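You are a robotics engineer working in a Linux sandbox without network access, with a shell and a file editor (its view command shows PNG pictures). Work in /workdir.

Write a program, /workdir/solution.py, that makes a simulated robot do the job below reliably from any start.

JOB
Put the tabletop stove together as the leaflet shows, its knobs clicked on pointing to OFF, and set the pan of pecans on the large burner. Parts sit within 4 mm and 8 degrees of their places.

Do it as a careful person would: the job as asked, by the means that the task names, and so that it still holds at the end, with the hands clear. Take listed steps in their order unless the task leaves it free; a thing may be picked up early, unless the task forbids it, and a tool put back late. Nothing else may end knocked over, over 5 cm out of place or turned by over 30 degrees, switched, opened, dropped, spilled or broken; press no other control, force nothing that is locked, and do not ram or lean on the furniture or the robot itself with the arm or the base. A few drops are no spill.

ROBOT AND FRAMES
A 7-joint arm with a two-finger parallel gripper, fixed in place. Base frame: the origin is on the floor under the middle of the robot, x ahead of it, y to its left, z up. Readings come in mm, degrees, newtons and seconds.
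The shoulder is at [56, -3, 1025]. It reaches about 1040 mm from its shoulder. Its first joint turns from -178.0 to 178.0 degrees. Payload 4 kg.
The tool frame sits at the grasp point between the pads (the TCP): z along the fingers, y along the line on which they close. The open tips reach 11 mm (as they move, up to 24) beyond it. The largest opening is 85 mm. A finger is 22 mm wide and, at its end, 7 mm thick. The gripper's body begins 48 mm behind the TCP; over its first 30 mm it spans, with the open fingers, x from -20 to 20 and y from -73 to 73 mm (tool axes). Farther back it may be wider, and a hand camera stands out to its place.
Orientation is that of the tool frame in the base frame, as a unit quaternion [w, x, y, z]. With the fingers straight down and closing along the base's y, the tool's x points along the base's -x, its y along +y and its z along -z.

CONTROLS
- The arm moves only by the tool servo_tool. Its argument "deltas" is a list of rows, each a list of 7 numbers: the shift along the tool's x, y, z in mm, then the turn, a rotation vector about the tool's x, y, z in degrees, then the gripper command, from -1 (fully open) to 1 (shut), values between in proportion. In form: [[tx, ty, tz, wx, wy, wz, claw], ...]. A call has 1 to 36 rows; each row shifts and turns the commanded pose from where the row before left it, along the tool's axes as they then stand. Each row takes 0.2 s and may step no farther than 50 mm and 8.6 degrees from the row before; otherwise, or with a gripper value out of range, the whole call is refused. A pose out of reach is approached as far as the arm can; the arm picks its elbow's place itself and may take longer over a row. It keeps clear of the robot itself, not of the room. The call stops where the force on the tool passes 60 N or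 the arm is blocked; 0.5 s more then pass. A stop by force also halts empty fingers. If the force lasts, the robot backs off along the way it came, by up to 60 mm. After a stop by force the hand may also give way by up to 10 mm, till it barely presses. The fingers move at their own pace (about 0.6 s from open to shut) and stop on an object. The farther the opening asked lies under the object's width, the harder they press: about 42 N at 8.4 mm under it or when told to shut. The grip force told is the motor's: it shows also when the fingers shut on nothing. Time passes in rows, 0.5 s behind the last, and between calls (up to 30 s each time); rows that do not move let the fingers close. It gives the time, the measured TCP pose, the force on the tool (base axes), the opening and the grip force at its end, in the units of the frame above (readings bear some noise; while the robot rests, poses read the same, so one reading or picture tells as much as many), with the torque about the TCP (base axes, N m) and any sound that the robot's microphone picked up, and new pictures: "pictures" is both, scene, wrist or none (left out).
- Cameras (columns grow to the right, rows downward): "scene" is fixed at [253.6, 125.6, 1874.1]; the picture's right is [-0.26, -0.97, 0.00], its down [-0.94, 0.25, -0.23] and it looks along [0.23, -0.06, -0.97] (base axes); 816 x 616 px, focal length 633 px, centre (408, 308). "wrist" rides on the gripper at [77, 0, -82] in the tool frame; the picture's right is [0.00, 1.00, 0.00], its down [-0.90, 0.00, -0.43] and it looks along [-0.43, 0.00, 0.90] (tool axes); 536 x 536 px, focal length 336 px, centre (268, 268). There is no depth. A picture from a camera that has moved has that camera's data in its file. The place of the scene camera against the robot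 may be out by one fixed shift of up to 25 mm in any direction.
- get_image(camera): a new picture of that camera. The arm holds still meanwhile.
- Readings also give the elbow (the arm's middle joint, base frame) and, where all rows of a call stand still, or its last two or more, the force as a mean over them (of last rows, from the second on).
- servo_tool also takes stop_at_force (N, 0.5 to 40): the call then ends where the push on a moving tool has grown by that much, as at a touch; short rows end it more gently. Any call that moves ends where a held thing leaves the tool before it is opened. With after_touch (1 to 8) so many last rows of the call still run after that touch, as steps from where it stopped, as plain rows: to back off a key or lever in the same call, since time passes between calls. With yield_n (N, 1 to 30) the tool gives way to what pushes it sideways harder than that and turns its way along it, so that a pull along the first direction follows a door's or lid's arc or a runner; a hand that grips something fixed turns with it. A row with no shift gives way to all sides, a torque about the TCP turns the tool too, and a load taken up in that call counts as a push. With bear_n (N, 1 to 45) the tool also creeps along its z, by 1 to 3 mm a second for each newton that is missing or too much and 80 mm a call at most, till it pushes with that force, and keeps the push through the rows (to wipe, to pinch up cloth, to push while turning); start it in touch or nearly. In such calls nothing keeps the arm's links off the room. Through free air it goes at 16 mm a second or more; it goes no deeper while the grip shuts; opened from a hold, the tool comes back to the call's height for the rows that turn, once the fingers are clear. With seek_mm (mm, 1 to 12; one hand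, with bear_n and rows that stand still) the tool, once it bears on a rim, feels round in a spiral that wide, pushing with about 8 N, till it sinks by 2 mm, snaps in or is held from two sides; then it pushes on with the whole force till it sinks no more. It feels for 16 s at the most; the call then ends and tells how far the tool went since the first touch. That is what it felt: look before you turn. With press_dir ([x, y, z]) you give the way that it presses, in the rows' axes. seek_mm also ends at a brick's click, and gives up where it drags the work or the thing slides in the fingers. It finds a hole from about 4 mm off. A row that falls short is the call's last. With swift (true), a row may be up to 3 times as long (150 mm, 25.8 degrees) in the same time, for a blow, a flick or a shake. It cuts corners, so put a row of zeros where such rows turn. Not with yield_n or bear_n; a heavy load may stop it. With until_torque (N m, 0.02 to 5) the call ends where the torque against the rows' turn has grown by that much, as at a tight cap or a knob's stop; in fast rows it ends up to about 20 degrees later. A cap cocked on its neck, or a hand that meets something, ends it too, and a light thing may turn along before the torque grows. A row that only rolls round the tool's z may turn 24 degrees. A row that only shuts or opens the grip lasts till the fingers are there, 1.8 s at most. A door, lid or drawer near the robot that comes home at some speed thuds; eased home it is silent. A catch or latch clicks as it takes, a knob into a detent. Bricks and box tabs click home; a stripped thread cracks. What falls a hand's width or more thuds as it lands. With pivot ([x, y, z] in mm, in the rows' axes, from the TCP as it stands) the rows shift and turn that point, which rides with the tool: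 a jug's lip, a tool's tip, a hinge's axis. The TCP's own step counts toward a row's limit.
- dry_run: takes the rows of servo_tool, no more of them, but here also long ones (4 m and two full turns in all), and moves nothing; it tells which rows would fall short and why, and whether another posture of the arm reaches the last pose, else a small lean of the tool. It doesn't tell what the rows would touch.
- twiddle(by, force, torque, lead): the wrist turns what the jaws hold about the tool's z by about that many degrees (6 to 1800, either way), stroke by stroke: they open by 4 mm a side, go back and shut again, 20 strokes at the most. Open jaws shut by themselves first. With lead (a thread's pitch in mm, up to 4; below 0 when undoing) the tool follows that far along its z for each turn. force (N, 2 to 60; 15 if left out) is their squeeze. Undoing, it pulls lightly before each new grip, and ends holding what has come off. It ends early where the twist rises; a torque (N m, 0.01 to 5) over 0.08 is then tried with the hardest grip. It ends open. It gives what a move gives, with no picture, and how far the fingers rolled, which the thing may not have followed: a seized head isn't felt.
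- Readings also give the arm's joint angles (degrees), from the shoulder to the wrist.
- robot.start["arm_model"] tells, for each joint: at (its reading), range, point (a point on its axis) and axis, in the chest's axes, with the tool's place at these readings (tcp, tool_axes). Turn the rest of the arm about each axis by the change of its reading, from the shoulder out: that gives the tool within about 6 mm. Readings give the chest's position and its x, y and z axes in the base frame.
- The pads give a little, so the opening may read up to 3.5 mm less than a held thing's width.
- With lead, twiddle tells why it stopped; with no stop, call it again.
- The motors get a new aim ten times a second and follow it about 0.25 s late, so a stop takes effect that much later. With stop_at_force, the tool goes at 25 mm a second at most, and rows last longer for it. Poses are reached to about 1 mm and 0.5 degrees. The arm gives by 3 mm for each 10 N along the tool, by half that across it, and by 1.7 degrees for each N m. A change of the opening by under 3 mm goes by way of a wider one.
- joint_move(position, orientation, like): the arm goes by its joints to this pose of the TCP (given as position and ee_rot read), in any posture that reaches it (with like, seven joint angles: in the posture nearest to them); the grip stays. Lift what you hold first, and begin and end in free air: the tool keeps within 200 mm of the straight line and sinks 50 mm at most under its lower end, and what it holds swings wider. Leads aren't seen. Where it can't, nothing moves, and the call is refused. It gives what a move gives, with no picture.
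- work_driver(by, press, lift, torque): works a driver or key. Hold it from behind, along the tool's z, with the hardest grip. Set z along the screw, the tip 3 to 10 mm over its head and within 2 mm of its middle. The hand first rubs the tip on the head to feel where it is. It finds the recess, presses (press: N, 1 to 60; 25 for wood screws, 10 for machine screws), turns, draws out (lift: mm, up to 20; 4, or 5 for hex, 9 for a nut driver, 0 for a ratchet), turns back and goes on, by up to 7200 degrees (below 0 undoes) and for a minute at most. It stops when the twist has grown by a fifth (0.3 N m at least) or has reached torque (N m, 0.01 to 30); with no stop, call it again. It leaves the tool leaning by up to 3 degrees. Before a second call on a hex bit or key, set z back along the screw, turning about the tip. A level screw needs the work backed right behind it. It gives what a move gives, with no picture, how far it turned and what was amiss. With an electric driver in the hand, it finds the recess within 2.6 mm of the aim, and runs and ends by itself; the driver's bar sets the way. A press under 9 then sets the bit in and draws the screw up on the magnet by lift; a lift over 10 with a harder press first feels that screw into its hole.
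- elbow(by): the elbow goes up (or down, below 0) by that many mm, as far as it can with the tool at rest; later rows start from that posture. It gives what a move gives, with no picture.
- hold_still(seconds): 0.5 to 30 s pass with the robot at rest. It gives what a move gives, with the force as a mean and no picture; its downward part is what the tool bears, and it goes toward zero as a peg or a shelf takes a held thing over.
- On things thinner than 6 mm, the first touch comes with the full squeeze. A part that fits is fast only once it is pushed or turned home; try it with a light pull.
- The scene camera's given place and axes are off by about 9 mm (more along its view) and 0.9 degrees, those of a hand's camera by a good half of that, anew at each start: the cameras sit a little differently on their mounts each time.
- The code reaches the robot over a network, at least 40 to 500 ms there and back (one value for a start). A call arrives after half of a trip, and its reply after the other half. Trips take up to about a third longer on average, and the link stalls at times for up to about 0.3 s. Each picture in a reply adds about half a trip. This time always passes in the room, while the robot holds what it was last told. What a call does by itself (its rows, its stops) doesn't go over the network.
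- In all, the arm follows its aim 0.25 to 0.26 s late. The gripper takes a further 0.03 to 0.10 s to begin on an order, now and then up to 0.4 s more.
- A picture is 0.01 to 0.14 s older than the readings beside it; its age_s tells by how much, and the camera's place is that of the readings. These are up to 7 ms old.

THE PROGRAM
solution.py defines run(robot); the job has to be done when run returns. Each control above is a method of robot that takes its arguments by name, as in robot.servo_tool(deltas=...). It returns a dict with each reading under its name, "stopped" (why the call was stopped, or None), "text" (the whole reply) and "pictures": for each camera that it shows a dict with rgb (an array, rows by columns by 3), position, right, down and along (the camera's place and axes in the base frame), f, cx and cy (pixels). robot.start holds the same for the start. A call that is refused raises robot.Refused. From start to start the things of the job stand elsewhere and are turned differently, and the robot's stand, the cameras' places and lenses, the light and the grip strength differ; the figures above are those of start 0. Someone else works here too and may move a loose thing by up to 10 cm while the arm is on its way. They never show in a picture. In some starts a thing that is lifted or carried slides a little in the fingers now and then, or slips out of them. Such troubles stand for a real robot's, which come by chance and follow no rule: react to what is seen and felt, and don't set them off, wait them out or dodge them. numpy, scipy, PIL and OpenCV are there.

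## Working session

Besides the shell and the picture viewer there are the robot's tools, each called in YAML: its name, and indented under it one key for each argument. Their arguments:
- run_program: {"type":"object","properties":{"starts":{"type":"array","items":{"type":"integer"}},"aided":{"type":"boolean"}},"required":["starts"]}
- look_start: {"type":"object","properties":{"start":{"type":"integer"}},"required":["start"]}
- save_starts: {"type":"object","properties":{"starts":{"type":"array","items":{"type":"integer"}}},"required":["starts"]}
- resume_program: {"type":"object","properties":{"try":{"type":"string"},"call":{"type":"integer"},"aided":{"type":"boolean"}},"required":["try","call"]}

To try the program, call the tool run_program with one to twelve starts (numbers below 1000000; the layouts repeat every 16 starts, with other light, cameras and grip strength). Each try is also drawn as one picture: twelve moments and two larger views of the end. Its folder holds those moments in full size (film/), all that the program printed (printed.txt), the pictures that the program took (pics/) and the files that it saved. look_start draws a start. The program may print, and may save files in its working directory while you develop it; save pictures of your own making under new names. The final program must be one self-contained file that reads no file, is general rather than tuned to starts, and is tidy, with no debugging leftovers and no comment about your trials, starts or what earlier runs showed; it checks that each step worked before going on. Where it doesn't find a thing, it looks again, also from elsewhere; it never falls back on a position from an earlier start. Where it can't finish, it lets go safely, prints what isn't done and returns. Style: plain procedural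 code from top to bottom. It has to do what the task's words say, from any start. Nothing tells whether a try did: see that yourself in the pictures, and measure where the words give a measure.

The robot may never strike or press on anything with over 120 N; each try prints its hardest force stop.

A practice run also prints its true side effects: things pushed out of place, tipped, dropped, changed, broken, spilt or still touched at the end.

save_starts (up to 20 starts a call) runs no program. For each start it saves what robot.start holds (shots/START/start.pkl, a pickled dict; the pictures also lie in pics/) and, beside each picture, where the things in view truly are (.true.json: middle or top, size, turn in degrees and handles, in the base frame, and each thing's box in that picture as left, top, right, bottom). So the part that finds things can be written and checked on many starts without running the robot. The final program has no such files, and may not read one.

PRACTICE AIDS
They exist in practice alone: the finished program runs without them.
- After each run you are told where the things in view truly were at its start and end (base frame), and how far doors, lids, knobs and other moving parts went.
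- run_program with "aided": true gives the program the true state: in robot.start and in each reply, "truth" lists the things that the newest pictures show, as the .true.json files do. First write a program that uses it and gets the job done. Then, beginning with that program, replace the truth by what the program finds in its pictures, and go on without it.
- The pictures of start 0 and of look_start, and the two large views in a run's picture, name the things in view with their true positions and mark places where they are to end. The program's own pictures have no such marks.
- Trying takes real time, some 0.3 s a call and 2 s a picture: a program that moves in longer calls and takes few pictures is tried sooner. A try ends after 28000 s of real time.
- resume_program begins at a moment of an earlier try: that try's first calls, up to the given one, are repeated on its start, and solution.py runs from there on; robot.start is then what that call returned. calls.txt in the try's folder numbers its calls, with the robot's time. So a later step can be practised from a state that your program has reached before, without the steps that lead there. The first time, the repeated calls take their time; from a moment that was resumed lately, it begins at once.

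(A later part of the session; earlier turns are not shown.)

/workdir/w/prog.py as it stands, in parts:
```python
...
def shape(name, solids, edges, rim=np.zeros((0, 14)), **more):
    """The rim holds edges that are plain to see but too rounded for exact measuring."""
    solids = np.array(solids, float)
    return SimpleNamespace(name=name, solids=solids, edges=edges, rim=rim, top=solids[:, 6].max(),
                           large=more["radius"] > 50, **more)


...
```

```bash
cd /workdir; cat src/b_see.py; cat rlib.py; cat t_fall4.py
```

```text
# ---------------------------------------------------------------- pictures

def ramp(value, low, high):
    return np.clip((value - low) / (high - low), 0, 1).astype(np.float32)


def camera_pose(picture):
    place = pose(picture["position"])
    axes = np.array([picture["right"], picture["down"], picture["along"]], float).T
    place[:3, :3] = Rotation.from_matrix(axes).as_matrix()
    return place


def smooth(image, sigma):
    return cv2.GaussianBlur(image, (0, 0), sigma)


def sharpened(rgb):
    """Undoes the blur of the lens, judged by how much smoothing flattens the steepest edges."""
    fine, coarse = (np.hypot(*np.gradient(smooth(rgb.mean(2), sigma))) for sigma in (0.7, 2.0))
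    crest = (fine > np.percentile(fine, 98)) & (fine > 0.85 * cv2.dilate(fine, np.ones((3, 3))))
    ratio = max(np.median(fine[crest] / coarse[crest]), 1.3) ** 2
    blur = np.sqrt(max((4.2 - 0.7 * ratio) / (ratio - 1), 0.01))
    light = guess = ((rgb + 1) / 256) ** 2.2
    for _ in range(14):
        guess = guess * smooth(light / smooth(guess, blur), blur)
    return 256 * np.minimum(guess, 1) ** (1 / 2.2) - 1


def make_view(job, picture):
    """A picture with its camera, its colour classes and the part that the fingers leave free."""
    given = camera_pose(picture)
    rgb = smooth(sharpened(np.asarray(picture["rgb"], np.float32)), 0.7)
    view = SimpleNamespace(given=given, camera=given @ job.mount, f=picture["f"], rgb=rgb,
                           centre=np.array([picture["cx"], picture["cy"]]) - 0.5)
    red, green, blue = np.log(rgb + 8).transpose(2, 0, 1)
    warmth, yellow, light = red - blue, 2 * green - red - blue, rgb.mean(2)
    wood = (warmth > 0.33) & (yellow < 0.15) & (rgb[..., 0] > 60)
    if wood.mean() > 0.25 or job.wood_warmth is None:
        job.wood_warmth = np.median(warmth[wood]) if wood.any() else 0.5
    wood_light = np.median(light[wood]) if wood.mean() > 0.02 else np.median(light)
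    cool = ramp(warmth / job.wood_warmth, 0.85, 0.5)
    grey = cool * ramp(yellow, 0.35, 0.2)
    view.colours = {"grey": grey, "pale": grey * ramp(light / wood_light, 0.6, 0.9),
                    "dim": ramp(light / wood_light, 0.9, 0.6),
                    "gold": np.maximum(ramp(yellow, 0.15, 0.45) * ramp(warmth, 0.1, 0.3),
                                       cool * ramp(light / wood_light, 1.1, 1.35))}

    height, width = light.shape
    grid = np.stack(np.meshgrid(np.arange(1.5, width, 4), np.arange(1.5, height, 4)), -1)
    far = np.dstack([(grid - view.centre) / view.f, np.ones(grid.shape[:2])]) * 160
    covered = hidden(apply(view.camera, far.reshape(-1, 3)), view.camera[:3, 3],
                     finger_solids(job.opening), job.hand, 1.5 if job.calibrated else 8)
    view.free = cv2.resize((~covered).reshape(grid.shape[:2]).astype(np.float32), (width, height))
    view.free[[0, 1, 2, -3, -2, -1]] = view.free[:, [0, 1, 2, -3, -2, -1]] = 0
    return view


def project(view, points):
    local = (points - view.camera[:3, 3]) @ view.camera[:3, :3]
    return local[..., :2] / np.maximum(local[..., 2:], 1.0) * view.f + view.centre


def sample(image, pixels):
    flat = np.clip(pixels, -9, 9999).astype(np.float32).reshape(-1, 2)
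    sheet = np.resize(flat, (len(flat) // 256 + 1, 256, 2))
    values = cv2.remap(image, sheet, None, cv2.INTER_LINEAR).reshape((-1,) + image.shape[2:])
    return values[:len(flat)].reshape(pixels.shape[:-1] + image.shape[2:])


def in_sight(view, points, things, own=None):
    """Which points are in the picture and hidden neither by the fingers nor by things."""
    seen = sample(view.free, project(view, points)) > 0.9
    for thing in things:
        if thing.pose is not None and seen.any():
            index = np.flatnonzero(seen)
            margin = 1.5
            if thing is own or thing.shape is STOVE:
                margin = -5 if thing.shape is PAN else -0.7
            seen[index] = ~hidden(points[index], view.camera[:3, 3], thing.shape.solids,
                                  thing.pose, margin)
    return seen


def visible_edges(view, thing, things, edges=None):
    """The thing's edge points that should show: in its own frame, with direction, outward
    normal and, on an outline, whether the thing is the darker side. A crease that runs close
    by an outline is left out."""
    edges = thing.shape.edges if edges is None else edges
    sight = apply(inverse(thing.pose), view.camera[:3, 3]) - edges[:, :3]
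    front = [(edges[:, i:i + 3] * sight).sum(1) > 0 for i in (6, 9)]
    outline = front[0] != front[1]
    keep = outline | (front[0] & (edges[:, 12] > 0))
    if keep.any():
        things = [other for other in things if other is not thing] + [thing]
        keep[keep] = in_sight(view, apply(thing.pose, edges[keep, :3]), things, thing)
    pixels = project(view, apply(thing.pose, edges[:, :3]))
    if (keep & outline).any():
        keep &= outline | (cKDTree(pixels[keep & outline]).query(pixels)[0] > 3)
    edges, outline = edges[keep], outline[keep]
    return edges[:, :3], edges[:, 3:6], edges[:, 6:9] + edges[:, 9:12], edges[:, 13] * outline


def edge_normals(view, place, points, along, outward):
    pixels = project(view, apply(place, points))
    across = unit(project(view, apply(place, points + 0.01 * along)) - pixels)[:, ::-1] * (1, -1)
    out = project(view, apply(place, points + 0.01 * outward)) - pixels
    return pixels, across * np.sign((out * across).sum(1, keepdims=True))


def find_edges(view, pixels, across, dark, reach):
    """How far across each edge point the picture's edge lies, and whether there is one."""
    steps = np.arange(-reach - 1, reach + 1.01, 0.5)
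    line = pixels[:, None] + across[:, None] * steps[:, None]
    aside = across[:, None, ::-1] * (1, -1)
    profile = sum(sample(view.rgb, line + k * aside) for k in (-1, 0, 1)) / 3
    change = profile[:, 2:] - profile[:, :-2]
    strength = np.sqrt((change ** 2).mean(2)) * (dark[:, None] * change[..., 0] >= 0)
    steps = steps[1:-1]
    best = np.argmax((strength * np.exp(-0.35 * (steps / reach) ** 2))[:, 1:-1], 1) + 1
    before, peak, after = (strength[np.arange(len(best)), best + k] for k in (-1, 0, 1))
    fine = np.clip(0.5 * (before - after) / np.minimum(before - 2 * peak + after, -1e-6), -1, 1)
    return steps[best] + 0.5 * fine, (peak >= before) & (peak >= after) & (peak > 2.0)


def edge_misses(view, thing, things, edges, frame, reach):
    """A row for each edge point that should show: how it moves in the picture with the frame,
    how far off the picture's edge lies, whether there is one, and the pixels to a mm."""
    points, along, outward, dark = visible_edges(view, thing, things, edges)
    if len(points) < 20:
        return np.zeros((0, 9))
    pixels, across = edge_normals(view, thing.pose, points, along, outward)
    relative = inverse(view.camera) @ thing.pose
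    local = apply(relative, points)
    scale = view.f / local[:, 2]
    slant = (across * local[:, :2]).sum(1) / local[:, 2]
    push = np.column_stack([across, -slant]) * scale[:, None] @ (relative @ frame)[:3, :3]
    turn = np.radians(np.cross(apply(inverse(frame), points), push))
    return np.column_stack([push, turn, *find_edges(view, pixels, across, dark, reach), scale])


def fit_edges(views, thing, things, slack, reaches, edges=None, frame=None):
    """Moves the thing until its edges lie on those of the pictures, and scores the fit.

    slack: the likely error along and about the axes of the frame, which is given in the
    thing's own. reaches: how many pixels far edges are looked for in each round."""
    stiffness, total = np.diag(1 / np.square(slack, dtype=float)), np.zeros(6)
    frame = pose(UP * thing.shape.level) if frame is None else frame
    for reach in reaches:
        rows = np.vstack([edge_misses(view, thing, things, edges, frame, reach) for view in views])
        slopes, (offsets, found, scale), step = rows[:, :6], rows[:, 6:].T, np.zeros(6)
        for width in np.geomspace(reach / 2, max(0.35, reach / 8), 6):
            weight = found / (1 + ((offsets - slopes @ step) / width) ** 2)
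            step = np.linalg.solve(slopes.T @ (slopes * weight[:, None]) + stiffness,
                                   slopes.T @ (weight * offsets) - stiffness @ total)
        total += step
        thing.pose = thing.pose @ frame @ twist(step[:3], step[3:]) @ inverse(frame)
        close = np.abs(offsets - slopes @ step) < np.maximum(0.7, 0.45 * scale)
        thing.hits = np.sum(found * close)
        thing.score = thing.hits / max(len(rows), 1)
    return thing.score


def best_pose(view, thing, things, places):
    """Of these poses, the one at which the thing's edges meet the most contrast."""
    points, along, outward, dark = visible_edges(view, thing, things)
    if len(points) < 12:
        return thing.pose
    across = edge_normals(view, thing.pose, points, along, outward)[1]
    places = np.array(places)
    pixels = project(view, points @ places[:, :3, :3].transpose(0, 2, 1) + places[:, None, :3, 3])
    aside = across[:, ::-1] * (1, -1)
    over, beside = (sample(view.rgb, pixels + 1.2 * v) - sample(view.rgb, pixels - 1.2 * v)
                    for v in (across, aside))
    strength = np.abs(over).mean(2) * (dark * over[..., 0] >= 0) - np.abs(beside).mean(2)
    return places[np.tanh(np.maximum(strength, 0) / 20).mean(1).argmax()]


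def pointer_slant(view, knob):
    """The angle between the knob's x axis and the white line on its top."""
    x, y = np.arange(3.5, 13.6, 0.5), np.arange(-4, 4.1, 0.2)
    top = np.dstack(np.meshgrid(x, y, [24.0], indexing="ij"))
    blue = sample(view.rgb, project(view, apply(knob.pose, top)))[..., 2]
    half = (blue.max(1) + np.maximum(blue[:, 0], blue[:, -1])) / 2
    weight = np.maximum(blue - half[:, None], 1e-6)
    return np.clip(np.degrees(np.polyfit(x, weight @ y / weight.sum(1), 1)[0]), -8, 8)


def turn_to_mark(view, thing, things):
    """Turns a base, knob or pan about its axis to its notch, pointer or handle, if that shows."""
    family, radius = thing.shape.family, thing.shape.radius
    if family == "base":
        image, mark, flank = -view.rgb[..., 2], (-3, -1.5, 0, 1.5, 3), (-7, -5.2, 5.2, 7)
        line = np.linspace((radius - 8, 0, 11), (radius - 2, 0, 11), 6)
    elif family == "knob":
        image, mark, flank = view.rgb[..., 2].copy(), (-1, 0, 1), (-4, -2.8, 2.8, 4)
        line = np.linspace((4, 0, 24), (14, 0, 24), 8)
    else:
        image, mark, flank = 100 * view.colours["pale"], (-5, 0, 5), (-16, -13, 13, 16)
        line = np.linspace((95, 0, 60), (180, 0, 72.5), 12)
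    strip = line[:, None] + np.outer(mark + flank, (0, 1, 0))
    points = np.array([apply(thing.pose @ pose(yaw=angle), strip) for angle in range(360)])
    things = [other for other in things if other is not thing] + [thing] * (family == "base")
    axis = points[:, :, len(mark) // 2].reshape(-1, 3)
    seen = in_sight(view, axis, things, thing).reshape(360, -1)
    enough = seen.sum(1) >= len(line) / 3
    weight = seen * enough[:, None] / np.maximum(seen.sum(1, keepdims=True), 1)
    values = (sample(image, project(view, points)) * weight[..., None]).sum(1)
    middle = values[:, :len(mark)].mean(1)
    sides = values[:, len(mark):].reshape(360, 2, 2).mean(2)
    best = np.argmax(middle - sides.max(1))
    near = best + np.arange(-12, 13)
    contrast = (middle - sides.mean(1))[near % 360]
    if middle[best] - sides[best].max() < 12 or not enough[near[4:-4] % 360].all():
        return False
    angle = np.average(near, weights=np.maximum(contrast - 0.5 * contrast[12], 0))
    thing.pose = thing.pose @ pose(yaw=angle)
    if family == "knob" and seen[best].all():
        thing.pose = thing.pose @ pose(yaw=pointer_slant(view, thing))
    return True
from tlib import *
import prog, json
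def pics(run):
    P={}
    for f in sorted(glob.glob(f'/workdir/runs/{run}/pics/*wrist.png')):
        d=json.load(open(f[:-3]+'json')); d['file']=f; P[int(f.split('/')[-1][:3])]=d
    return P
def picture(d):
    return dict(d,rgb=cv2.imread(d['file'])[...,::-1].copy())
LENS=None
def view_of(job,d,opening=85):
    p=picture(d); job.hand=camera_pose(p)@inverse(job.lens); job.opening=opening
    return make_view(job,p)
def rebuild(run):
    """job after the survey, from the saved pictures of a run"""
    P=pics(run); keys=sorted(P)
    ref=restore(load('/workdir/runs/030_start275')['views'][3])[0]
    job=newjob(); job.lens=ref.lens; job.shoulder=ref.shoulder
    it=iter([k for k in keys if k>0])
    old=prog.look; prog.look=lambda job,*a,**k: view_of(job,P[next(it)])
    survey(job); prog.look=old
    return job,P
def seat(job,n):
    for p in job.parts[:n]: p.pose=seat_of(job,p); p.done=p.sure=True
from tlib import *
import time
rng=np.random.default_rng(1)
ks=eval(sys.argv[1]) if len(sys.argv)>1 else range(NDROP)
for k in ks:
    s=drop(k); idx,t,mode=s['drop']; c=np.array(t['centre'],float)
    job,v=restore(s['views'][0]); part=job.parts[idx]; t0=time.time()
    P=likely_places(job,v,part)
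    D=[np.linalg.norm(project(v,g)-project(v,c)) for S,g in P]
    out=[f"{S:.1f}{'*' if d<20 else ' '}" for (S,g),d in zip(P,D)]
    t1=time.time(); msg=''
    if D and min(D)<20:
        R=[restore(e) for e in s['views'][2:5]]; job=R[0][0]; part=job.parts[idx]
        f=best_lie(job,[r[1] for r in R],part,P[int(np.argmin(D))][1],v.camera[:3,3])
        if f.pose is not None: msg=f'-> {lean(f.pose):.0f} sc {f.score:.2f} hits {f.hits:.0f} err {(apply(f.pose,UP*f.shape.top/2)-c).round(1)}'+(' BAD' if abs(lean(f.pose)-t['tilt'])>6 else '')
    print(k,part.shape.name,t['tilt'],*out,msg,round(t1-t0,1),round(time.time()-t1,1),flush=True)
```

```bash
cd /workdir; cat show.py; cat runs/031_start4003/printed.txt; ls runs/031_start4003/pics/*wrist.png | sed 's/.*\///; s/_wrist.png//' | tr '\n' ' '; sed -n 1,140p src/a_shapes.py
```

```text
from tlib import *
# show.py rundir cols size idx...
L=load('/workdir/runs/'+sys.argv[1])['views']; ims=[]
for i in map(int,sys.argv[4:]):
    job,v=restore(L[i]); im=draw(v,others(job),2 if int(sys.argv[3])>540 else 1); cv2.putText(im,f"{i} {L[i]['caller'][:2]}",(4,16),0,.5,(0,255,0)); ims.append(im)
cv2.imwrite('w/o.png',mosaic(ims,int(sys.argv[2]),int(sys.argv[3])))
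Again: the small burner base is not between the fingers.
Again: the large flame ring has slipped out of the fingers.
Again: the knob has slipped out of the fingers.
Again: the knob cannot be reached.
Stopped: the knob was not found.
Not in place: knob, knob, pan
000 003 006 009 012 015 018 021 024 027 030 033 037 044 050 053 055 058 062 066 068 071 073 076 079 081 085 091 097 102 104 106 110 117 119 122 124 126 129 131 134 140 145 148 150 152 155 161 167 169 171 173 177 182 188 190 192 194 197 203 208 210 213 215 218 224 228 233 235 238 240 243 248 254 256 259 263 267 273 275 277 280 282 284 286 288 291 293 295 297 299 302 305 316 318 320 322 324 326 329 331 333 335 337 339 342 344 346 348 351 353 356 358 362 364 366 368 371 373 375 377 379 381 383 386 388 390 392 394 396 398 401 403 405 407 409 411 413 417 419 421 423 425 427 429 431 434 436 438 440 """Puts the tabletop stove together and sets the pan of pecans on the large burner.

All seeing is done with the hand camera. It is first calibrated on the stove; the parts are
then found by colour and outline and located by fitting their edges. Lengths are in mm and
angles in degrees. A pose is a 4x4 matrix in the base frame unless it says otherwise.

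The leaflet's order is: burner bases (notch over the pin), flame rings, caps, grates, knobs, pan.
"""
from contextlib import suppress
from functools import cache
from types import SimpleNamespace

import cv2
import numpy as np
from scipy.optimize import least_squares
from scipy.spatial import cKDTree
from scipy.spatial.transform import Rotation


class Stuck(Exception):
    """The job cannot be carried on."""


class Mishap(Exception):
    """A step went wrong and is to be begun again."""


class OutOfReach(Mishap):
    """The arm has stopped short of the pose that was asked."""


# ---------------------------------------------------------------- poses

def pose(at=(0, 0, 0), yaw=0.0):
    c, s = np.cos(np.radians(yaw)), np.sin(np.radians(yaw))
    return np.array([[c, -s, 0, at[0]], [s, c, 0, at[1]], [0, 0, 1, at[2]], [0, 0, 0, 1.0]])


def twist(shift=(0, 0, 0), turn=(0, 0, 0)):
    result = pose(shift)
    result[:3, :3] = cv2.Rodrigues(np.radians(np.array(turn, float)))[0]
    return result


def raised(place, height):
    return pose((0, 0, height)) @ place


def apply(place, points):
    return np.asarray(points, float) @ place[:3, :3].T + place[:3, 3]


def inverse(place):
    return np.linalg.inv(place)


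def heading(place):
    return np.degrees(np.arctan2(place[1, 0], place[0, 0]))


def lean(place):
    return np.degrees(np.arccos(np.clip(place[2, 2], -1, 1)))


def apart(one, other):
    return np.linalg.norm(one[:2, 3] - other[:2, 3])


def wrap(angle, period=360.0):
    return (angle + period / 2) % period - period / 2


def ray(angle):
    angle = np.radians(angle)
    return np.stack([np.cos(angle), np.sin(angle), 0 * angle], -1)


def unit(vectors):
    return vectors / (np.linalg.norm(vectors, axis=-1, keepdims=True) + 1e-12)


UP = np.array([0.0, 0.0, 1.0])
DOWNWARD = np.diag([1.0, -1.0, -1.0, 1.0])


def hand_pose(at, yaw, pitch=0.0, roll=0.0):
    """Fingers down, the camera on the side of yaw; pitch tips the fingers toward that side."""
    return pose(at, yaw) @ DOWNWARD @ twist(turn=(roll, 0, 0)) @ twist(turn=(0, pitch, 0))


# ---------------------------------------------------------------- shapes
# A solid is an upright box with rounded corners: (x, y, half x, half y, radius, foot, top).
# An edge is a row of: point, direction, the normals of its two faces, whether it also shows
# as a crease, and whether the thing is darker (1) than what lies beyond it.

def drum(radius, foot, top, x=0.0, y=0.0):
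    return (x, y, 0, 0, radius, foot, top)


def block(x0, x1, y0, y1, foot, top):
    return ((x0 + x1) / 2, (y0 + y1) / 2, abs(x1 - x0) / 2, abs(y1 - y0) / 2, 0, foot, top)


def edge_rows(points, along, face, other_face, crease, dark):
    columns = [np.broadcast_to(v, points.shape) for v in (points, along, face, other_face)]
    return np.hstack(columns + [np.tile([crease, dark], (len(points), 1))]).astype(float)


def turned_edges(profile, creases=(), dark=0, count=72, at=(0, 0, 0)):
    """Edges of a round body; its (radius, height) profile runs up the outside, then inward."""
    out = ray(np.arange(count) * 360.0 / count)
    steps = unit(np.diff(np.array(profile, float), axis=0))
    faces = [out * dz - UP * dr for dr, dz in steps]
    return np.vstack([edge_rows(at + out * r + UP * z, np.cross(UP, out), faces[i], faces[i + 1],
                                i + 1 in creases, dark)
                      for i, (r, z) in enumerate(profile[1:-1])])


def bar_edges(start, end, corners, count, dark=1):
    """Long edges of a bar whose section has these (sideways, upward) corners, anticlockwise."""
    start, end, corners = np.array(start, float), np.array(end, float), np.array(corners, float)
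    along = unit(end - start)
    side = unit(np.cross(UP, along))
    up = np.cross(along, side)
    steps = unit(np.roll(corners, -1, axis=0) - corners)
    faces = [side * dv - up * du for du, dv in steps]
    return np.vstack([edge_rows(np.linspace(start, end, count) + side * u + up * v, along,
                                faces[i - 1], faces[i], False, dark)
                      for i, (u, v) in enumerate(corners)])


def moved_edges(edges, place):
    result = edges.copy()
    result[:, :12] = (edges[:, :12].reshape(-1, 3) @ place[:3, :3].T).reshape(-1, 12)
    result[:, :3] += place[:3, 3]
    return result


def shape(name, solids, edges, rim=np.zeros((0, 14)), **more):
    """The rim holds edges that are plain to see but too rounded for exact measuring."""
```

```bash
cd /workdir; sed -n 140,329p src/a_shapes.py; cat > mos.py <<'EOF'
from tlib import *
# mos.py rundir cols size idx...
ims=[]
for i in map(int,sys.argv[4:]):
    im=cv2.imread(f'/workdir/runs/{sys.argv[1]}/pics/{i:03d}_wrist.png'); cv2.putText(im,str(i),(4,26),0,.9,(0,255,0),2); ims.append(im)
cv2.imwrite('w/o.png',mosaic(ims,int(sys.argv[2]),int(sys.argv[3])))
EOF
python mos.py 031_start4003 5 320 263 267 273 275 277 280 282 284 286 288 291 293 295 297 299 302 305 316 318 320
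```

```text
    """The rim holds edges that are plain to see but too rounded for exact measuring."""
    solids = np.array(solids, float)
    return SimpleNamespace(name=name, solids=solids, edges=edges, rim=rim, top=solids[:, 6].max(),
                           large=more["radius"] > 50, **more)


def all_edges(form):
    return np.vstack([form.rim, form.edges])


# A part's frame lies under its middle, x toward its notch, pointer or handle. Further fields:
# colour, radius, level: how it looks from above, and at what height;
# width, tips: where the fingers take it; period: the turn after which it is the same (0: any);
# seat: its foot above the stove's top; entry: how far above that it may first touch.

def boss_edges(r, height):
    profile = [(0, 0), (r - 1.5, 0), (r, 1.5), (r, height), (r + 9, height)]
    return turned_edges(profile, [1, 3], count=48)


def base_shape(size, r):
    flange = turned_edges([(0, 8), (r + 12, 8), (r + 12, 11), (0, 11)], [1, 2])
    collar = turned_edges([(r, 11), (r, 26), (r - 7.5, 26), (r - 9, 24.5)], [1, 2])
    return shape(size + " burner base", [drum(11, 0, 8), drum(r + 12, 8, 11), drum(r, 11, 26)],
                 np.vstack([boss_edges(11, 8), flange, collar]), family="base", colour="grey",
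                 radius=r + 12, level=11, width=2 * r, tips=13, period=360, seat=0, entry=20)


def ring_shape(size, r):
    profile = [(0, 5.5), (r - 0.2, 5.5), (r, 17.8), (r - 7.5, 18), (r - 9, 16.5)]
    return shape(size + " flame ring", [drum(r - 10, 0, 6), drum(r, 6, 18)],
                 np.vstack([boss_edges(r - 10, 5.5), turned_edges(profile, [1, 2, 3])]),
                 family="ring", colour="gold", radius=r, level=15, width=2 * r, tips=7,
                 period=0, seat=20, entry=6)


def cap_shape(size, r):
    disc = turned_edges([(0, 6.4), (r, 6.4), (r, 13.4), (0, 15)], [1, 2], dark=1)
    return shape(size + " burner cap", [drum(r - 11, 0, 6), drum(r, 6, 14)],
                 np.vstack([boss_edges(r - 11, 6.4), disc]), family="cap", colour="grey",
                 radius=r, level=11, width=2 * r, tips=5, period=0, seat=32, entry=6)


def knob_shape():
    profile = [(0, 0), (18.75, 0), (18.55, 17), (17.1, 22.8), (15.55, 24), (0, 24)]
    bore = turned_edges([(3.5, 2), (5.5, 0), (18, 0)], [1], count=24)
    return shape("knob", [drum(19, 0, 17), drum(15.5, 17, 24)],
                 np.vstack([bore, turned_edges(profile, [1, 4], dark=1)]), family="knob",
                 colour="grey", radius=19, level=13, width=38, tips=5, period=360, seat=3, entry=15)


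def overturned(form):
    """The shape of a round part that lies upside down, and the pose of its frame in the part's.
    A base is then taken by its stem."""
    flip = twist((0, 0, form.top), (0, 180, 0))
    result = SimpleNamespace(**vars(form))
    result.solids = np.column_stack([form.solids[:, :5], form.top - form.solids[:, [6, 5]]])
    result.edges, result.level = moved_edges(form.edges, flip), form.top - form.level
    holds = {"base": (22, 19.5), "knob": (38, 8)}
    result.width, result.tips = holds.get(form.family, (form.width, 3))
    return result, flip


def grate_shape():
    bar = [(-4.7, -5), (4.7, -5), (4.7, 5), (-4.7, 5)]
    prong = [(-3.8, -3.7), (3.8, -3.7), (3.8, 3.7), (-3.8, 3.7)]
    side = np.vstack([bar_edges((74.1, -64, 36), (74.1, -10, 36), bar, 12),
                      bar_edges((74.1, 10, 36), (74.1, 64, 36), bar, 12),
                      bar_edges((33, 0, 53.2), (66, 0, 53.2), prong, 10)])
    solids = []
    for s in (1, -1):
        solids += [block(69 * s, 79 * s, -79, 79, 31, 41), block(-79, 79, 69 * s, 79 * s, 31, 41),
                   block(30 * s, 79 * s, -4, 4, 49, 58), block(-4, 4, 30 * s, 79 * s, 49, 58),
                   drum(4, 0, 31, 74 * s, 74), drum(4, 0, 31, 74 * s, -74)]
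    edges = np.vstack([moved_edges(side, pose(yaw=a)) for a in (0, 90, 180, 270)])
    return shape("grate", solids, edges, family="grate", colour="grey", radius=105, level=37,
                 width=49, tips=47.5, period=90, seat=0, entry=5)


def pan_shape():
    bowl = np.vstack([turned_edges([(0, 0), (64.7, 0), (70.8, 59.2)], count=60),
                      turned_edges([(69.9, 60.9), (64.9, 57.9), (59, 4)], [1], count=120)])
    handle = bar_edges((95, 0, 60), (180, 0, 72.5), 8.6 * ray(np.arange(0, 360, 15))[:, :2], 16, 0)
    solids = [drum(64.5, 0, 30), drum(68, 30, 60), block(70, 130, -9, 9, 48, 73),
              block(130, 187, -9, 9, 56, 82)]
    rim = turned_edges([(64.7, 0), (70.8, 59.2), (69.9, 60.9), (64.9, 57.9)], count=120)
    return shape("pan", solids, np.vstack([bowl, handle]), rim, family="pan", colour="dim",
                 radius=70, level=60, width=5, tips=37, period=360, seat=58, entry=18)


# The stove's frame lies in the middle of its top, x away from the knobs, y toward LARGE.
STOVE_HEIGHT = 66.0
BURNER_X, STEM_X = 40.0, -97.0
SIDE_Y = {"large": 100.0, "small": -100.0}
PIN_OFFSET = {"large": 36.0, "small": 29.0}
HANDLE_HEADING = 60.0


def stove_shape():
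    sides = ((0, 139, 190), (90, 199, 130), (180, 139, 190), (270, 199, 130))
    rim = [edge_rows(np.linspace(-1, 1, 40)[:, None] * length * ray(a + 90) + reach * ray(a),
                     ray(a + 90), ray(a), UP, True, 0) for a, reach, length in sides]
    marks, solids = [], [block(-140, 140, -200, 200, -STOVE_HEIGHT, 0)]
    for size, y in SIDE_Y.items():
        for dx, dy in ((74, 74), (74, -74), (-74, 74), (-74, -74)):
            marks.append(turned_edges([(0, 0), (10.3, 0), (10.3, 4.8), (0, 4.8)],
                                      dark=1, count=32, at=(BURNER_X + dx, y + dy, 0)))
            solids.append(drum(10.3, 0, 4.8, BURNER_X + dx, y + dy))
        marks.append(turned_edges([(0, 0), (9.9, 0), (9.9, 2.9), (0, 2.9)], dark=1, count=32,
                                  at=(STEM_X, y, 0)))
        solids += [drum(20, 0, 8, BURNER_X, y), drum(2.5, 0, 28, BURNER_X - PIN_OFFSET[size], y),
                   drum(3, 0, 18, STEM_X, y)]
    return shape("stove", solids, np.vstack(marks), np.vstack(rim), family="stove",
                 colour="grey", radius=250, level=0)


def leaflet_shape():
    """The frame lies in the middle of its front foot; the sheet leans back along x."""
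    solids = [block(20 * i, 200, -212, 212, 0, min(38 * (i + 1), 267)) for i in range(7)]
    return shape("leaflet", solids, None, family="leaflet", colour="pale", radius=225, level=10)


STOVE, LEAFLET, GRATE, KNOB, PAN = (stove_shape(), leaflet_shape(), grate_shape(), knob_shape(),
                                    pan_shape())
STEPS = [(base_shape("large", 29), "large"), (base_shape("small", 22), "small"),
         (ring_shape("large", 29), "large"), (ring_shape("small", 22), "small"),
         (cap_shape("large", 30), "large"), (cap_shape("small", 23), "small"),
         (GRATE, "large"), (GRATE, "small"), (KNOB, "large"), (KNOB, "small"), (PAN, "large")]


def tip_reach(opening):
    """How far the fingertips stand beyond the TCP."""
    return np.interp(opening, [0, 17, 30, 42, 55, 68, 85], [24, 24.2, 23.5, 22.2, 19.9, 16.4, 11])


def finger_solids(opening):
    tip, solids = tip_reach(opening), [block(-22, 22, -66, 66, -80, -48)]
    for s in (1, -1):
        y = s * opening / 2
        solids += [block(-11, 11, y, y + 7.5 * s, tip - 12, tip),
                   block(-11, 11, y, y + 13 * s, tip - 38, tip - 12),
                   block(-14, 14, y + 2 * s, y + 24 * s, tip - 45, tip - 33),
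                   block(-20, 20, y + 2 * s, y + 33 * s, tip - 80, tip - 42)]
    return np.array(solids)


WRIST_SOLIDS = np.array([drum(40, -140, -75), drum(47, -330, -140),
                         block(60, 97, -17, 17, -120, -68), block(-56, -37, -20, 20, -140, -86),
                         block(38, 82, -48, 48, -168, -128)])


def side_gap(points, solids):
    """Distance of each point from each solid as seen from above; below zero inside."""
    x, y = (np.abs(points[..., i] - solids[:, i]) - solids[:, i + 2] for i in (0, 1))
    outside = np.hypot(np.maximum(x, 0), np.maximum(y, 0))
    return outside + np.minimum(np.maximum(x, y), 0) - solids[:, 4]


def skin(solids, spacing):
    """Points on the sides of solids."""
    points = []
    for x, y, hx, hy, radius, foot, top in solids:
        if radius:
            loop = radius * ray(np.linspace(0, 360, int(6.3 * radius / spacing) + 5))
        else:
            corners = np.array([(hx, hy, 0), (-hx, hy, 0), (-hx, -hy, 0), (hx, -hy, 0)])
            loop = np.vstack([np.linspace(a, b, int(np.linalg.norm(a - b) / spacing) + 2)[1:]
                              for a, b in zip(corners, np.roll(corners, -1, axis=0))])
        points += [loop + (x, y, z) for z in np.linspace(foot, top, int((top - foot) / 30) + 2)]
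    return np.vstack(points)


def lowest(form, place):
    return apply(place, skin(form.solids, 4))[:, 2].min()


def hidden(points, eye, solids, place, margin):
    """Which of the points the solids, grown by the margin, hide from the eye."""
    back = inverse(place)
    points, eye = apply(back, points), apply(back, eye)
    sight = eye - points
    rise = np.where(np.abs(sight[:, 2:]) < 1e-6, 1e-6, sight[:, 2:])
    ends = [(z - points[:, 2:]) / rise for z in (solids[:, 5] - margin, solids[:, 6] + margin)]
    first, last = np.maximum(np.minimum(*ends), 0), np.minimum(np.maximum(*ends), 1)
    start = points[:, None, :2] + first[..., None] * sight[:, None, :2]
    way = (last - first) * np.hypot(sight[:, :1], sight[:, 1:2])
    i, j = np.nonzero((last > first) & (side_gap(start, solids) < margin + way))
    steps = np.linspace(first[i, j], last[i, j], 6)[..., None]
    covered = (side_gap(points[i] + steps * sight[i], solids[j]) < margin).any(0)
    return np.bincount(i, covered, len(points)) > 0Traceback (most recent call last):
  File "/workdir/mos.py", line 1, in <module>
    from tlib import *
  File "/workdir/tlib.py", line 4, in <module>
    from mos import mosaic
  File "/workdir/mos.py", line 6, in <module>
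    cv2.imwrite('w/o.png',mosaic(ims,int(sys.argv[2]),int(sys.argv[3])))
                          ^^^^^^
NameError: name 'mosaic' is not defined
```

View /workdir/w/o.png

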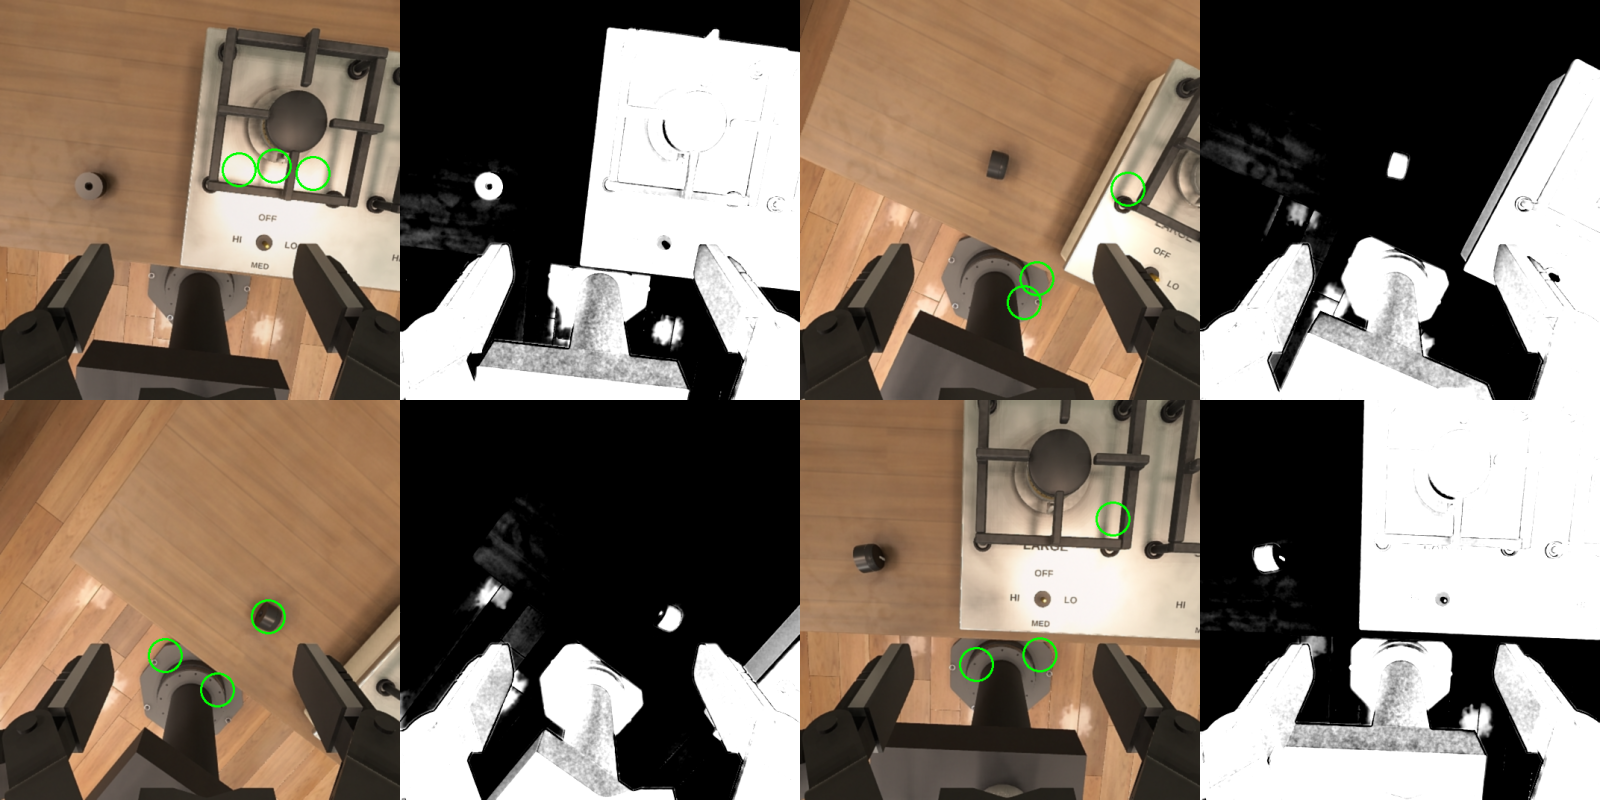

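```bash
cd /workdir; mv mos.py mpics.py; ls __pycache__ | head -30; grep -n "mos\b\|mosaic" *.py | head -20; cat tlib.py
```

```text
solution.cpython-313.pyc
mpics.py:2:# mos.py rundir cols size idx...
mpics.py:6:cv2.imwrite('w/o.png',mosaic(ims,int(sys.argv[2]),int(sys.argv[3])))
show.py:6:cv2.imwrite('w/o.png',mosaic(ims,int(sys.argv[2]),int(sys.argv[3])))
t10.py:11:cv2.imwrite('w/o.png',mosaic(ims,3,480))
t13.py:17:cv2.imwrite('w/o.png',mosaic(ims,4,480))
t3.py:2:from mos import mosaic
t3.py:21:    cv2.imwrite('w/a.png',mosaic(ims,3))
t4.py:26:from mos import mosaic
t4.py:27:cv2.imwrite('w/a.png',mosaic(ims,2))
t5.py:2:from mos import mosaic
t5.py:52:B=cv2.imread('w/b.png'); cv2.imwrite('w/a.png',np.vstack([A[:,:1800],np.pad(B,((0,0),(0,1800-B.shape[1]),(0,0)))]) if A.shape[1]>=1800 else mosaic([A,B],1))
t6.py:2:from mos import mosaic
t6.py:11:cv2.imwrite('w/a.png',mosaic(ims,4,400))
t7.py:16:cv2.imwrite('w/o.png',mosaic(ims,3,536))
t9.py:14:cv2.imwrite('w/o.png',mosaic(ims,4,480))
t_bad.py:19:cv2.imwrite('w/o.png',mosaic(ims,6,300))
t_dv.py:10:cv2.imwrite('w/o.png',mosaic(ims,8,200))
t_f5.py:16:    cv2.imwrite(f'w/o{k}.png',mosaic([draw(r[1],[],1) for r in R],3,400))
t_fall1.py:14:cv2.imwrite('w/o.png',mosaic(ims,6,330))
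t_fall3.py:20:if ims: cv2.imwrite('w/o.png',mosaic(ims,6,300))
import sys,pickle,time,numpy as np,cv2
sys.path.insert(0,'/workdir/w')
from prog import *
from mos import mosaic
np.set_printoptions(precision=2,suppress=True,linewidth=200)
def newjob():
    job=SimpleNamespace(mount=np.eye(4),calibrated=False,wood_warmth=None,held=None,table=None,opening=85)
    job.stove=new_thing(STOVE); job.leaflet=new_thing(LEAFLET)
    job.parts=[new_thing(f,None,s) for f,s in STEPS]
    return job
def logview(job,l):
    q=l['ee_rot']; job.hand=pose(l['position']); job.hand[:3,:3]=Rotation.from_quat([q[1],q[2],q[3],q[0]]).as_matrix(); job.opening=l['opening']
    return make_view(job,l['pic'])
def draw(view,things,s=2,crop=None,extra=None):
    im=cv2.resize(np.clip(view.rgb,0,255).astype(np.uint8)[...,::-1],None,fx=s,fy=s,interpolation=cv2.INTER_CUBIC)
    allp=[]
    for t in things:
        if t.pose is None: continue
        if t.shape.edges is None: P=skin(t.shape.solids,10)
        else:
            P=visible_edges(view,t,[o for o in things if o.pose is not None])[0]
            if t.shape is STOVE: P=np.vstack([P,STOVE.rim[:,:3]])
        if len(P)==0: continue
        uv=project(view,apply(t.pose,P)); 
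        if crop is t: allp=uv
        for q in uv:
            if abs(q).max()<2000: cv2.circle(im,tuple(int(v) for v in((q+.5)*s-.5)*8),7,(0,0,255),-1,cv2.LINE_AA,3)
    if crop is not None and len(allp):
        lo=np.clip(allp.min(0)-20,0,535)*s; hi=np.clip(allp.max(0)+20,0,535)*s
        im=im[int(lo[1]):int(hi[1]),int(lo[0]):int(hi[0])]
    return im

def calib(job,L,n):
    V=[logview(job,l) for l in L[:n]]
    x=[x for x in L[0]['truth'] if 'tabletop' in x['name']][0]
    job.stove.pose=pose((*x['centre'][:2],806),x['yaw']+90); job.stove.sure=True
    ms=(4,4,4,.5,.5,.5)
    fit_edges(V,job.stove,[],(10,10,10,1e-3,1e-3,2),(10,6),edges=np.vstack([STOVE.rim,STOVE.edges]),mount_slack=ms)
    fit_edges(V,job.stove,[],(10,10,10,1e-3,1e-3,2),(4,2,1.5),mount_slack=ms)
    job.mount=inverse(V[0].given)@V[0].camera; job.calibrated=True; job.table=job.stove.pose[2,3]-66
def truth_pose(t):
    n=t['name']; c=np.array(t['centre'],float); y=t['yaw']
    if 'pan' in n: c=c-57.5*ray(y)
    if 'base' in n: y-=90
    if 'knob' in n or 'tabletop' in n: y+=90
    return pose((c[0],c[1],t['foot_top_z'][0]+(66 if 'tabletop' in n else 0)),y)
def compare(part,truth):
    T=[truth_pose(t) for t in truth if t['name'].endswith(part.shape.name)]
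    if not T: return None
    P=min(T,key=lambda P:apart(P,part.pose)); per=getattr(part.shape,'period',360)
    return np.array([*(part.pose[:3,3]-P[:3,3]),wrap(heading(part.pose)-heading(P),per) if per else 0])
import glob
def load(run):
    d=glob.glob(f'/workdir/runs/{run:03d}_*')[0] if isinstance(run,int) else run
    L=pickle.load(open(d+'/log.pkl','rb'))
    for f in sorted(glob.glob(d+'/log[0-9].pkl')): L['views']+=pickle.load(open(f,'rb'))
    for v in L['views']:
        if isinstance(v['pic']['rgb'],bytes): v['pic']['rgb']=cv2.imdecode(np.frombuffer(v['pic']['rgb'],np.uint8),1)
    return L
FORMS={f.name:f for f in [STOVE,LEAFLET]+[f for f,_ in STEPS]}
def restore(e):
    job=SimpleNamespace(**pickle.loads(e['state'])); T=[]; job.held=None
    for n,side,P,sure,done,held in e['things']:
        t=new_thing(FORMS[n.strip('~')],P,side); t.shape=overturned(t.kind)[0] if '~' in n else t.kind; t.sure=sure; t.done=done; T.append(t)
        if held: job.held=t
    job.stove,job.leaflet,job.parts=T[0],T[1],T[2:]
    return job,make_view(job,e['pic'])
def blurred(e,s,rng=np.random.default_rng(0)):
    if not s: return e
    lin=(np.asarray(e['pic']['rgb'],np.float32)/255)**2.2
    out=cv2.GaussianBlur(lin,(0,0),s)**(1/2.2)*255+rng.normal(0,1.0,lin.shape)
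    return dict(e,pic=dict(e['pic'],rgb=np.clip(out.round(),0,255).astype(np.uint8)))
def drop(k):
    s=pickle.load(open(f'/workdir/w/drop{k:03d}.pkl','rb'))
    for v in s['views']: v['pic']['rgb']=cv2.imdecode(np.frombuffer(v['pic']['rgb'],np.uint8),1)
    return s
NDROP=len(glob.glob('/workdir/w/drop???.pkl'))
```

```bash
cd /workdir; cat > mos.py <<'EOF'
import cv2, numpy as np
def mosaic(ims,cols,size=536):
    cells=[]
    for im in ims:
        s=size/max(im.shape[:2]); im=cv2.resize(im,None,fx=s,fy=s,interpolation=cv2.INTER_AREA)
        c=np.zeros((size,size,3),np.uint8); c[:im.shape[0],:im.shape[1]]=im[:size,:size]; cells.append(c)
    while len(cells)%cols: cells.append(np.zeros((size,size,3),np.uint8))
    return np.vstack([np.hstack(cells[i:i+cols]) for i in range(0,len(cells),cols)])
EOF
python mpics.py 031_start4003 5 320 263 267 273 275 277 280 282 284 286 288 291 293 295 297 299 302 305 316 318 320; sed -n 262,322p runs/031_start4003/calls.txt | cut -c1-170
```

```text
262 783.6 s servo_tool
263 789.6 s servo_tool
264 792.9 s elbow
265 794.9 s servo_tool
266 799.6 s servo_tool
267 801.3 s servo_tool
268 804.4 s servo_tool
269 810.7 s servo_tool
270 811.1 s get_image
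271 818.4 s servo_tool
272 818.9 s get_image
273 825.3 s servo_tool
274 825.7 s get_image
275 832.0 s servo_tool
276 832.4 s get_image
277 842.5 s servo_tool
278 842.9 s get_image
279 851.0 s servo_tool
280 851.4 s get_image
281 857.7 s servo_tool
282 858.1 s get_image
283 864.4 s servo_tool
284 864.8 s get_image
285 873.7 s servo_tool
286 874.1 s get_image
287 882.5 s servo_tool
288 882.9 s get_image
289 889.2 s servo_tool
290 889.6 s get_image
291 896.0 s servo_tool
292 896.3 s get_image
293 906.8 s servo_tool
294 907.2 s get_image
295 915.2 s servo_tool
296 915.7 s get_image
297 922.1 s servo_tool
298 922.5 s get_image
299 929.0 s servo_tool
300 929.3 s get_image
301 935.9 s servo_tool
302 942.3 s servo_tool
303 942.7 s get_image
304 949.9 s servo_tool
305 950.3 s get_image
306 956.7 s servo_tool
307 957.1 s get_image
308 963.4 s servo_tool
309 963.8 s get_image
310 974.6 s servo_tool
311 980.7 s joint_move
312 985.0 s servo_tool
313 985.5 s get_image
314 990.3 s servo_tool
315 990.7 s get_image
316 997.8 s servo_tool
317 998.2 s get_image
318 1004.7 s servo_tool
319 1005.1 s get_image
320 1011.6 s servo_tool
321 1012.0 s get_image
322 1022.6 s servo_tool
```

View /workdir/w/o.png

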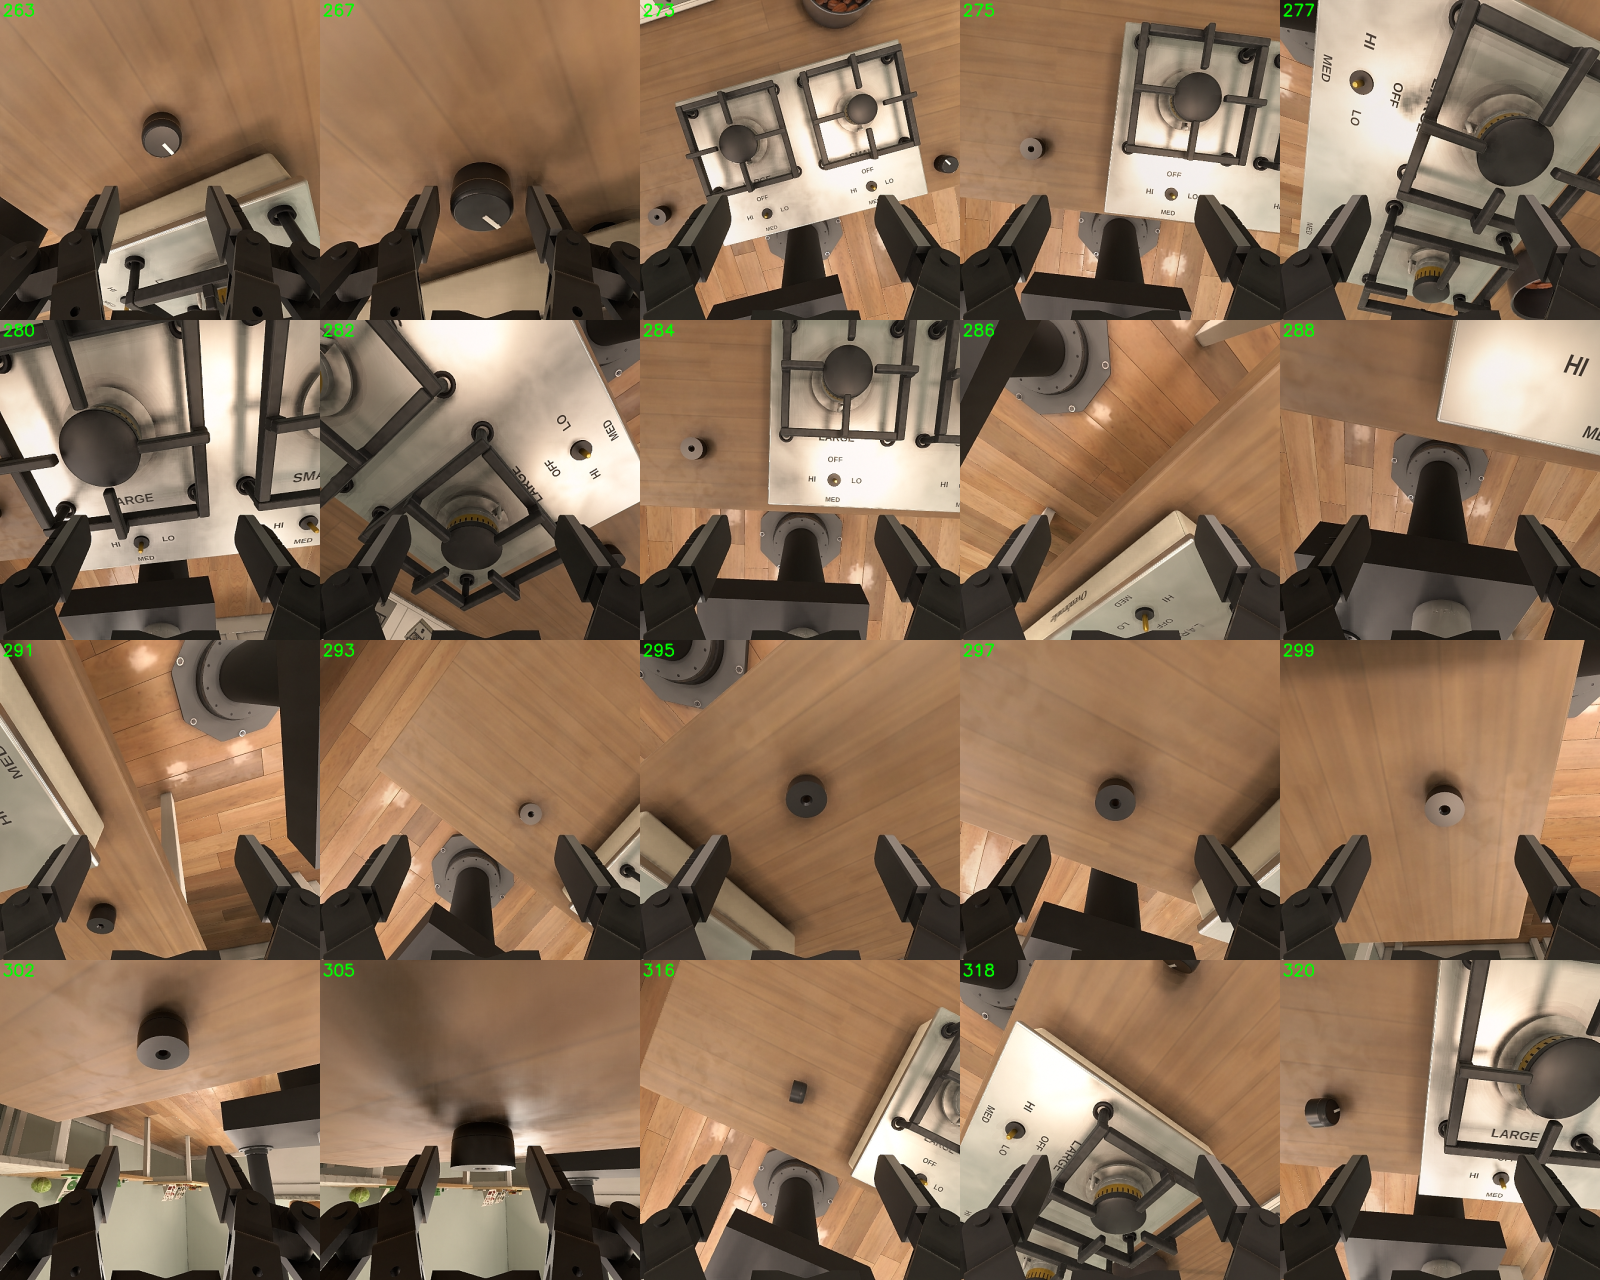

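```bash
cd /workdir; python mpics.py 031_start4003 6 266 322 324 326 329 331 333 335 337 339 342 344 346 348 351 353 356 358 362 364 366 368 371 373 375 377 379 381 383 386 388; sed -n 350,366p runs/031_start4003/calls.txt | cut -c1-170
```

```text
350 1133.5 s servo_tool
351 1133.9 s get_image
352 1140.2 s servo_tool
353 1140.6 s get_image
354 1149.4 s servo_tool
355 1149.8 s get_image
356 1159.0 s servo_tool
357 1159.4 s get_image
358 1165.8 s servo_tool
359 1166.1 s get_image
360 1172.5 s servo_tool
361 1173.0 s get_image
362 1181.5 s servo_tool
363 1186.7 s servo_tool
364 1187.0 s get_image
365 1195.4 s servo_tool
366 1195.8 s get_image
```

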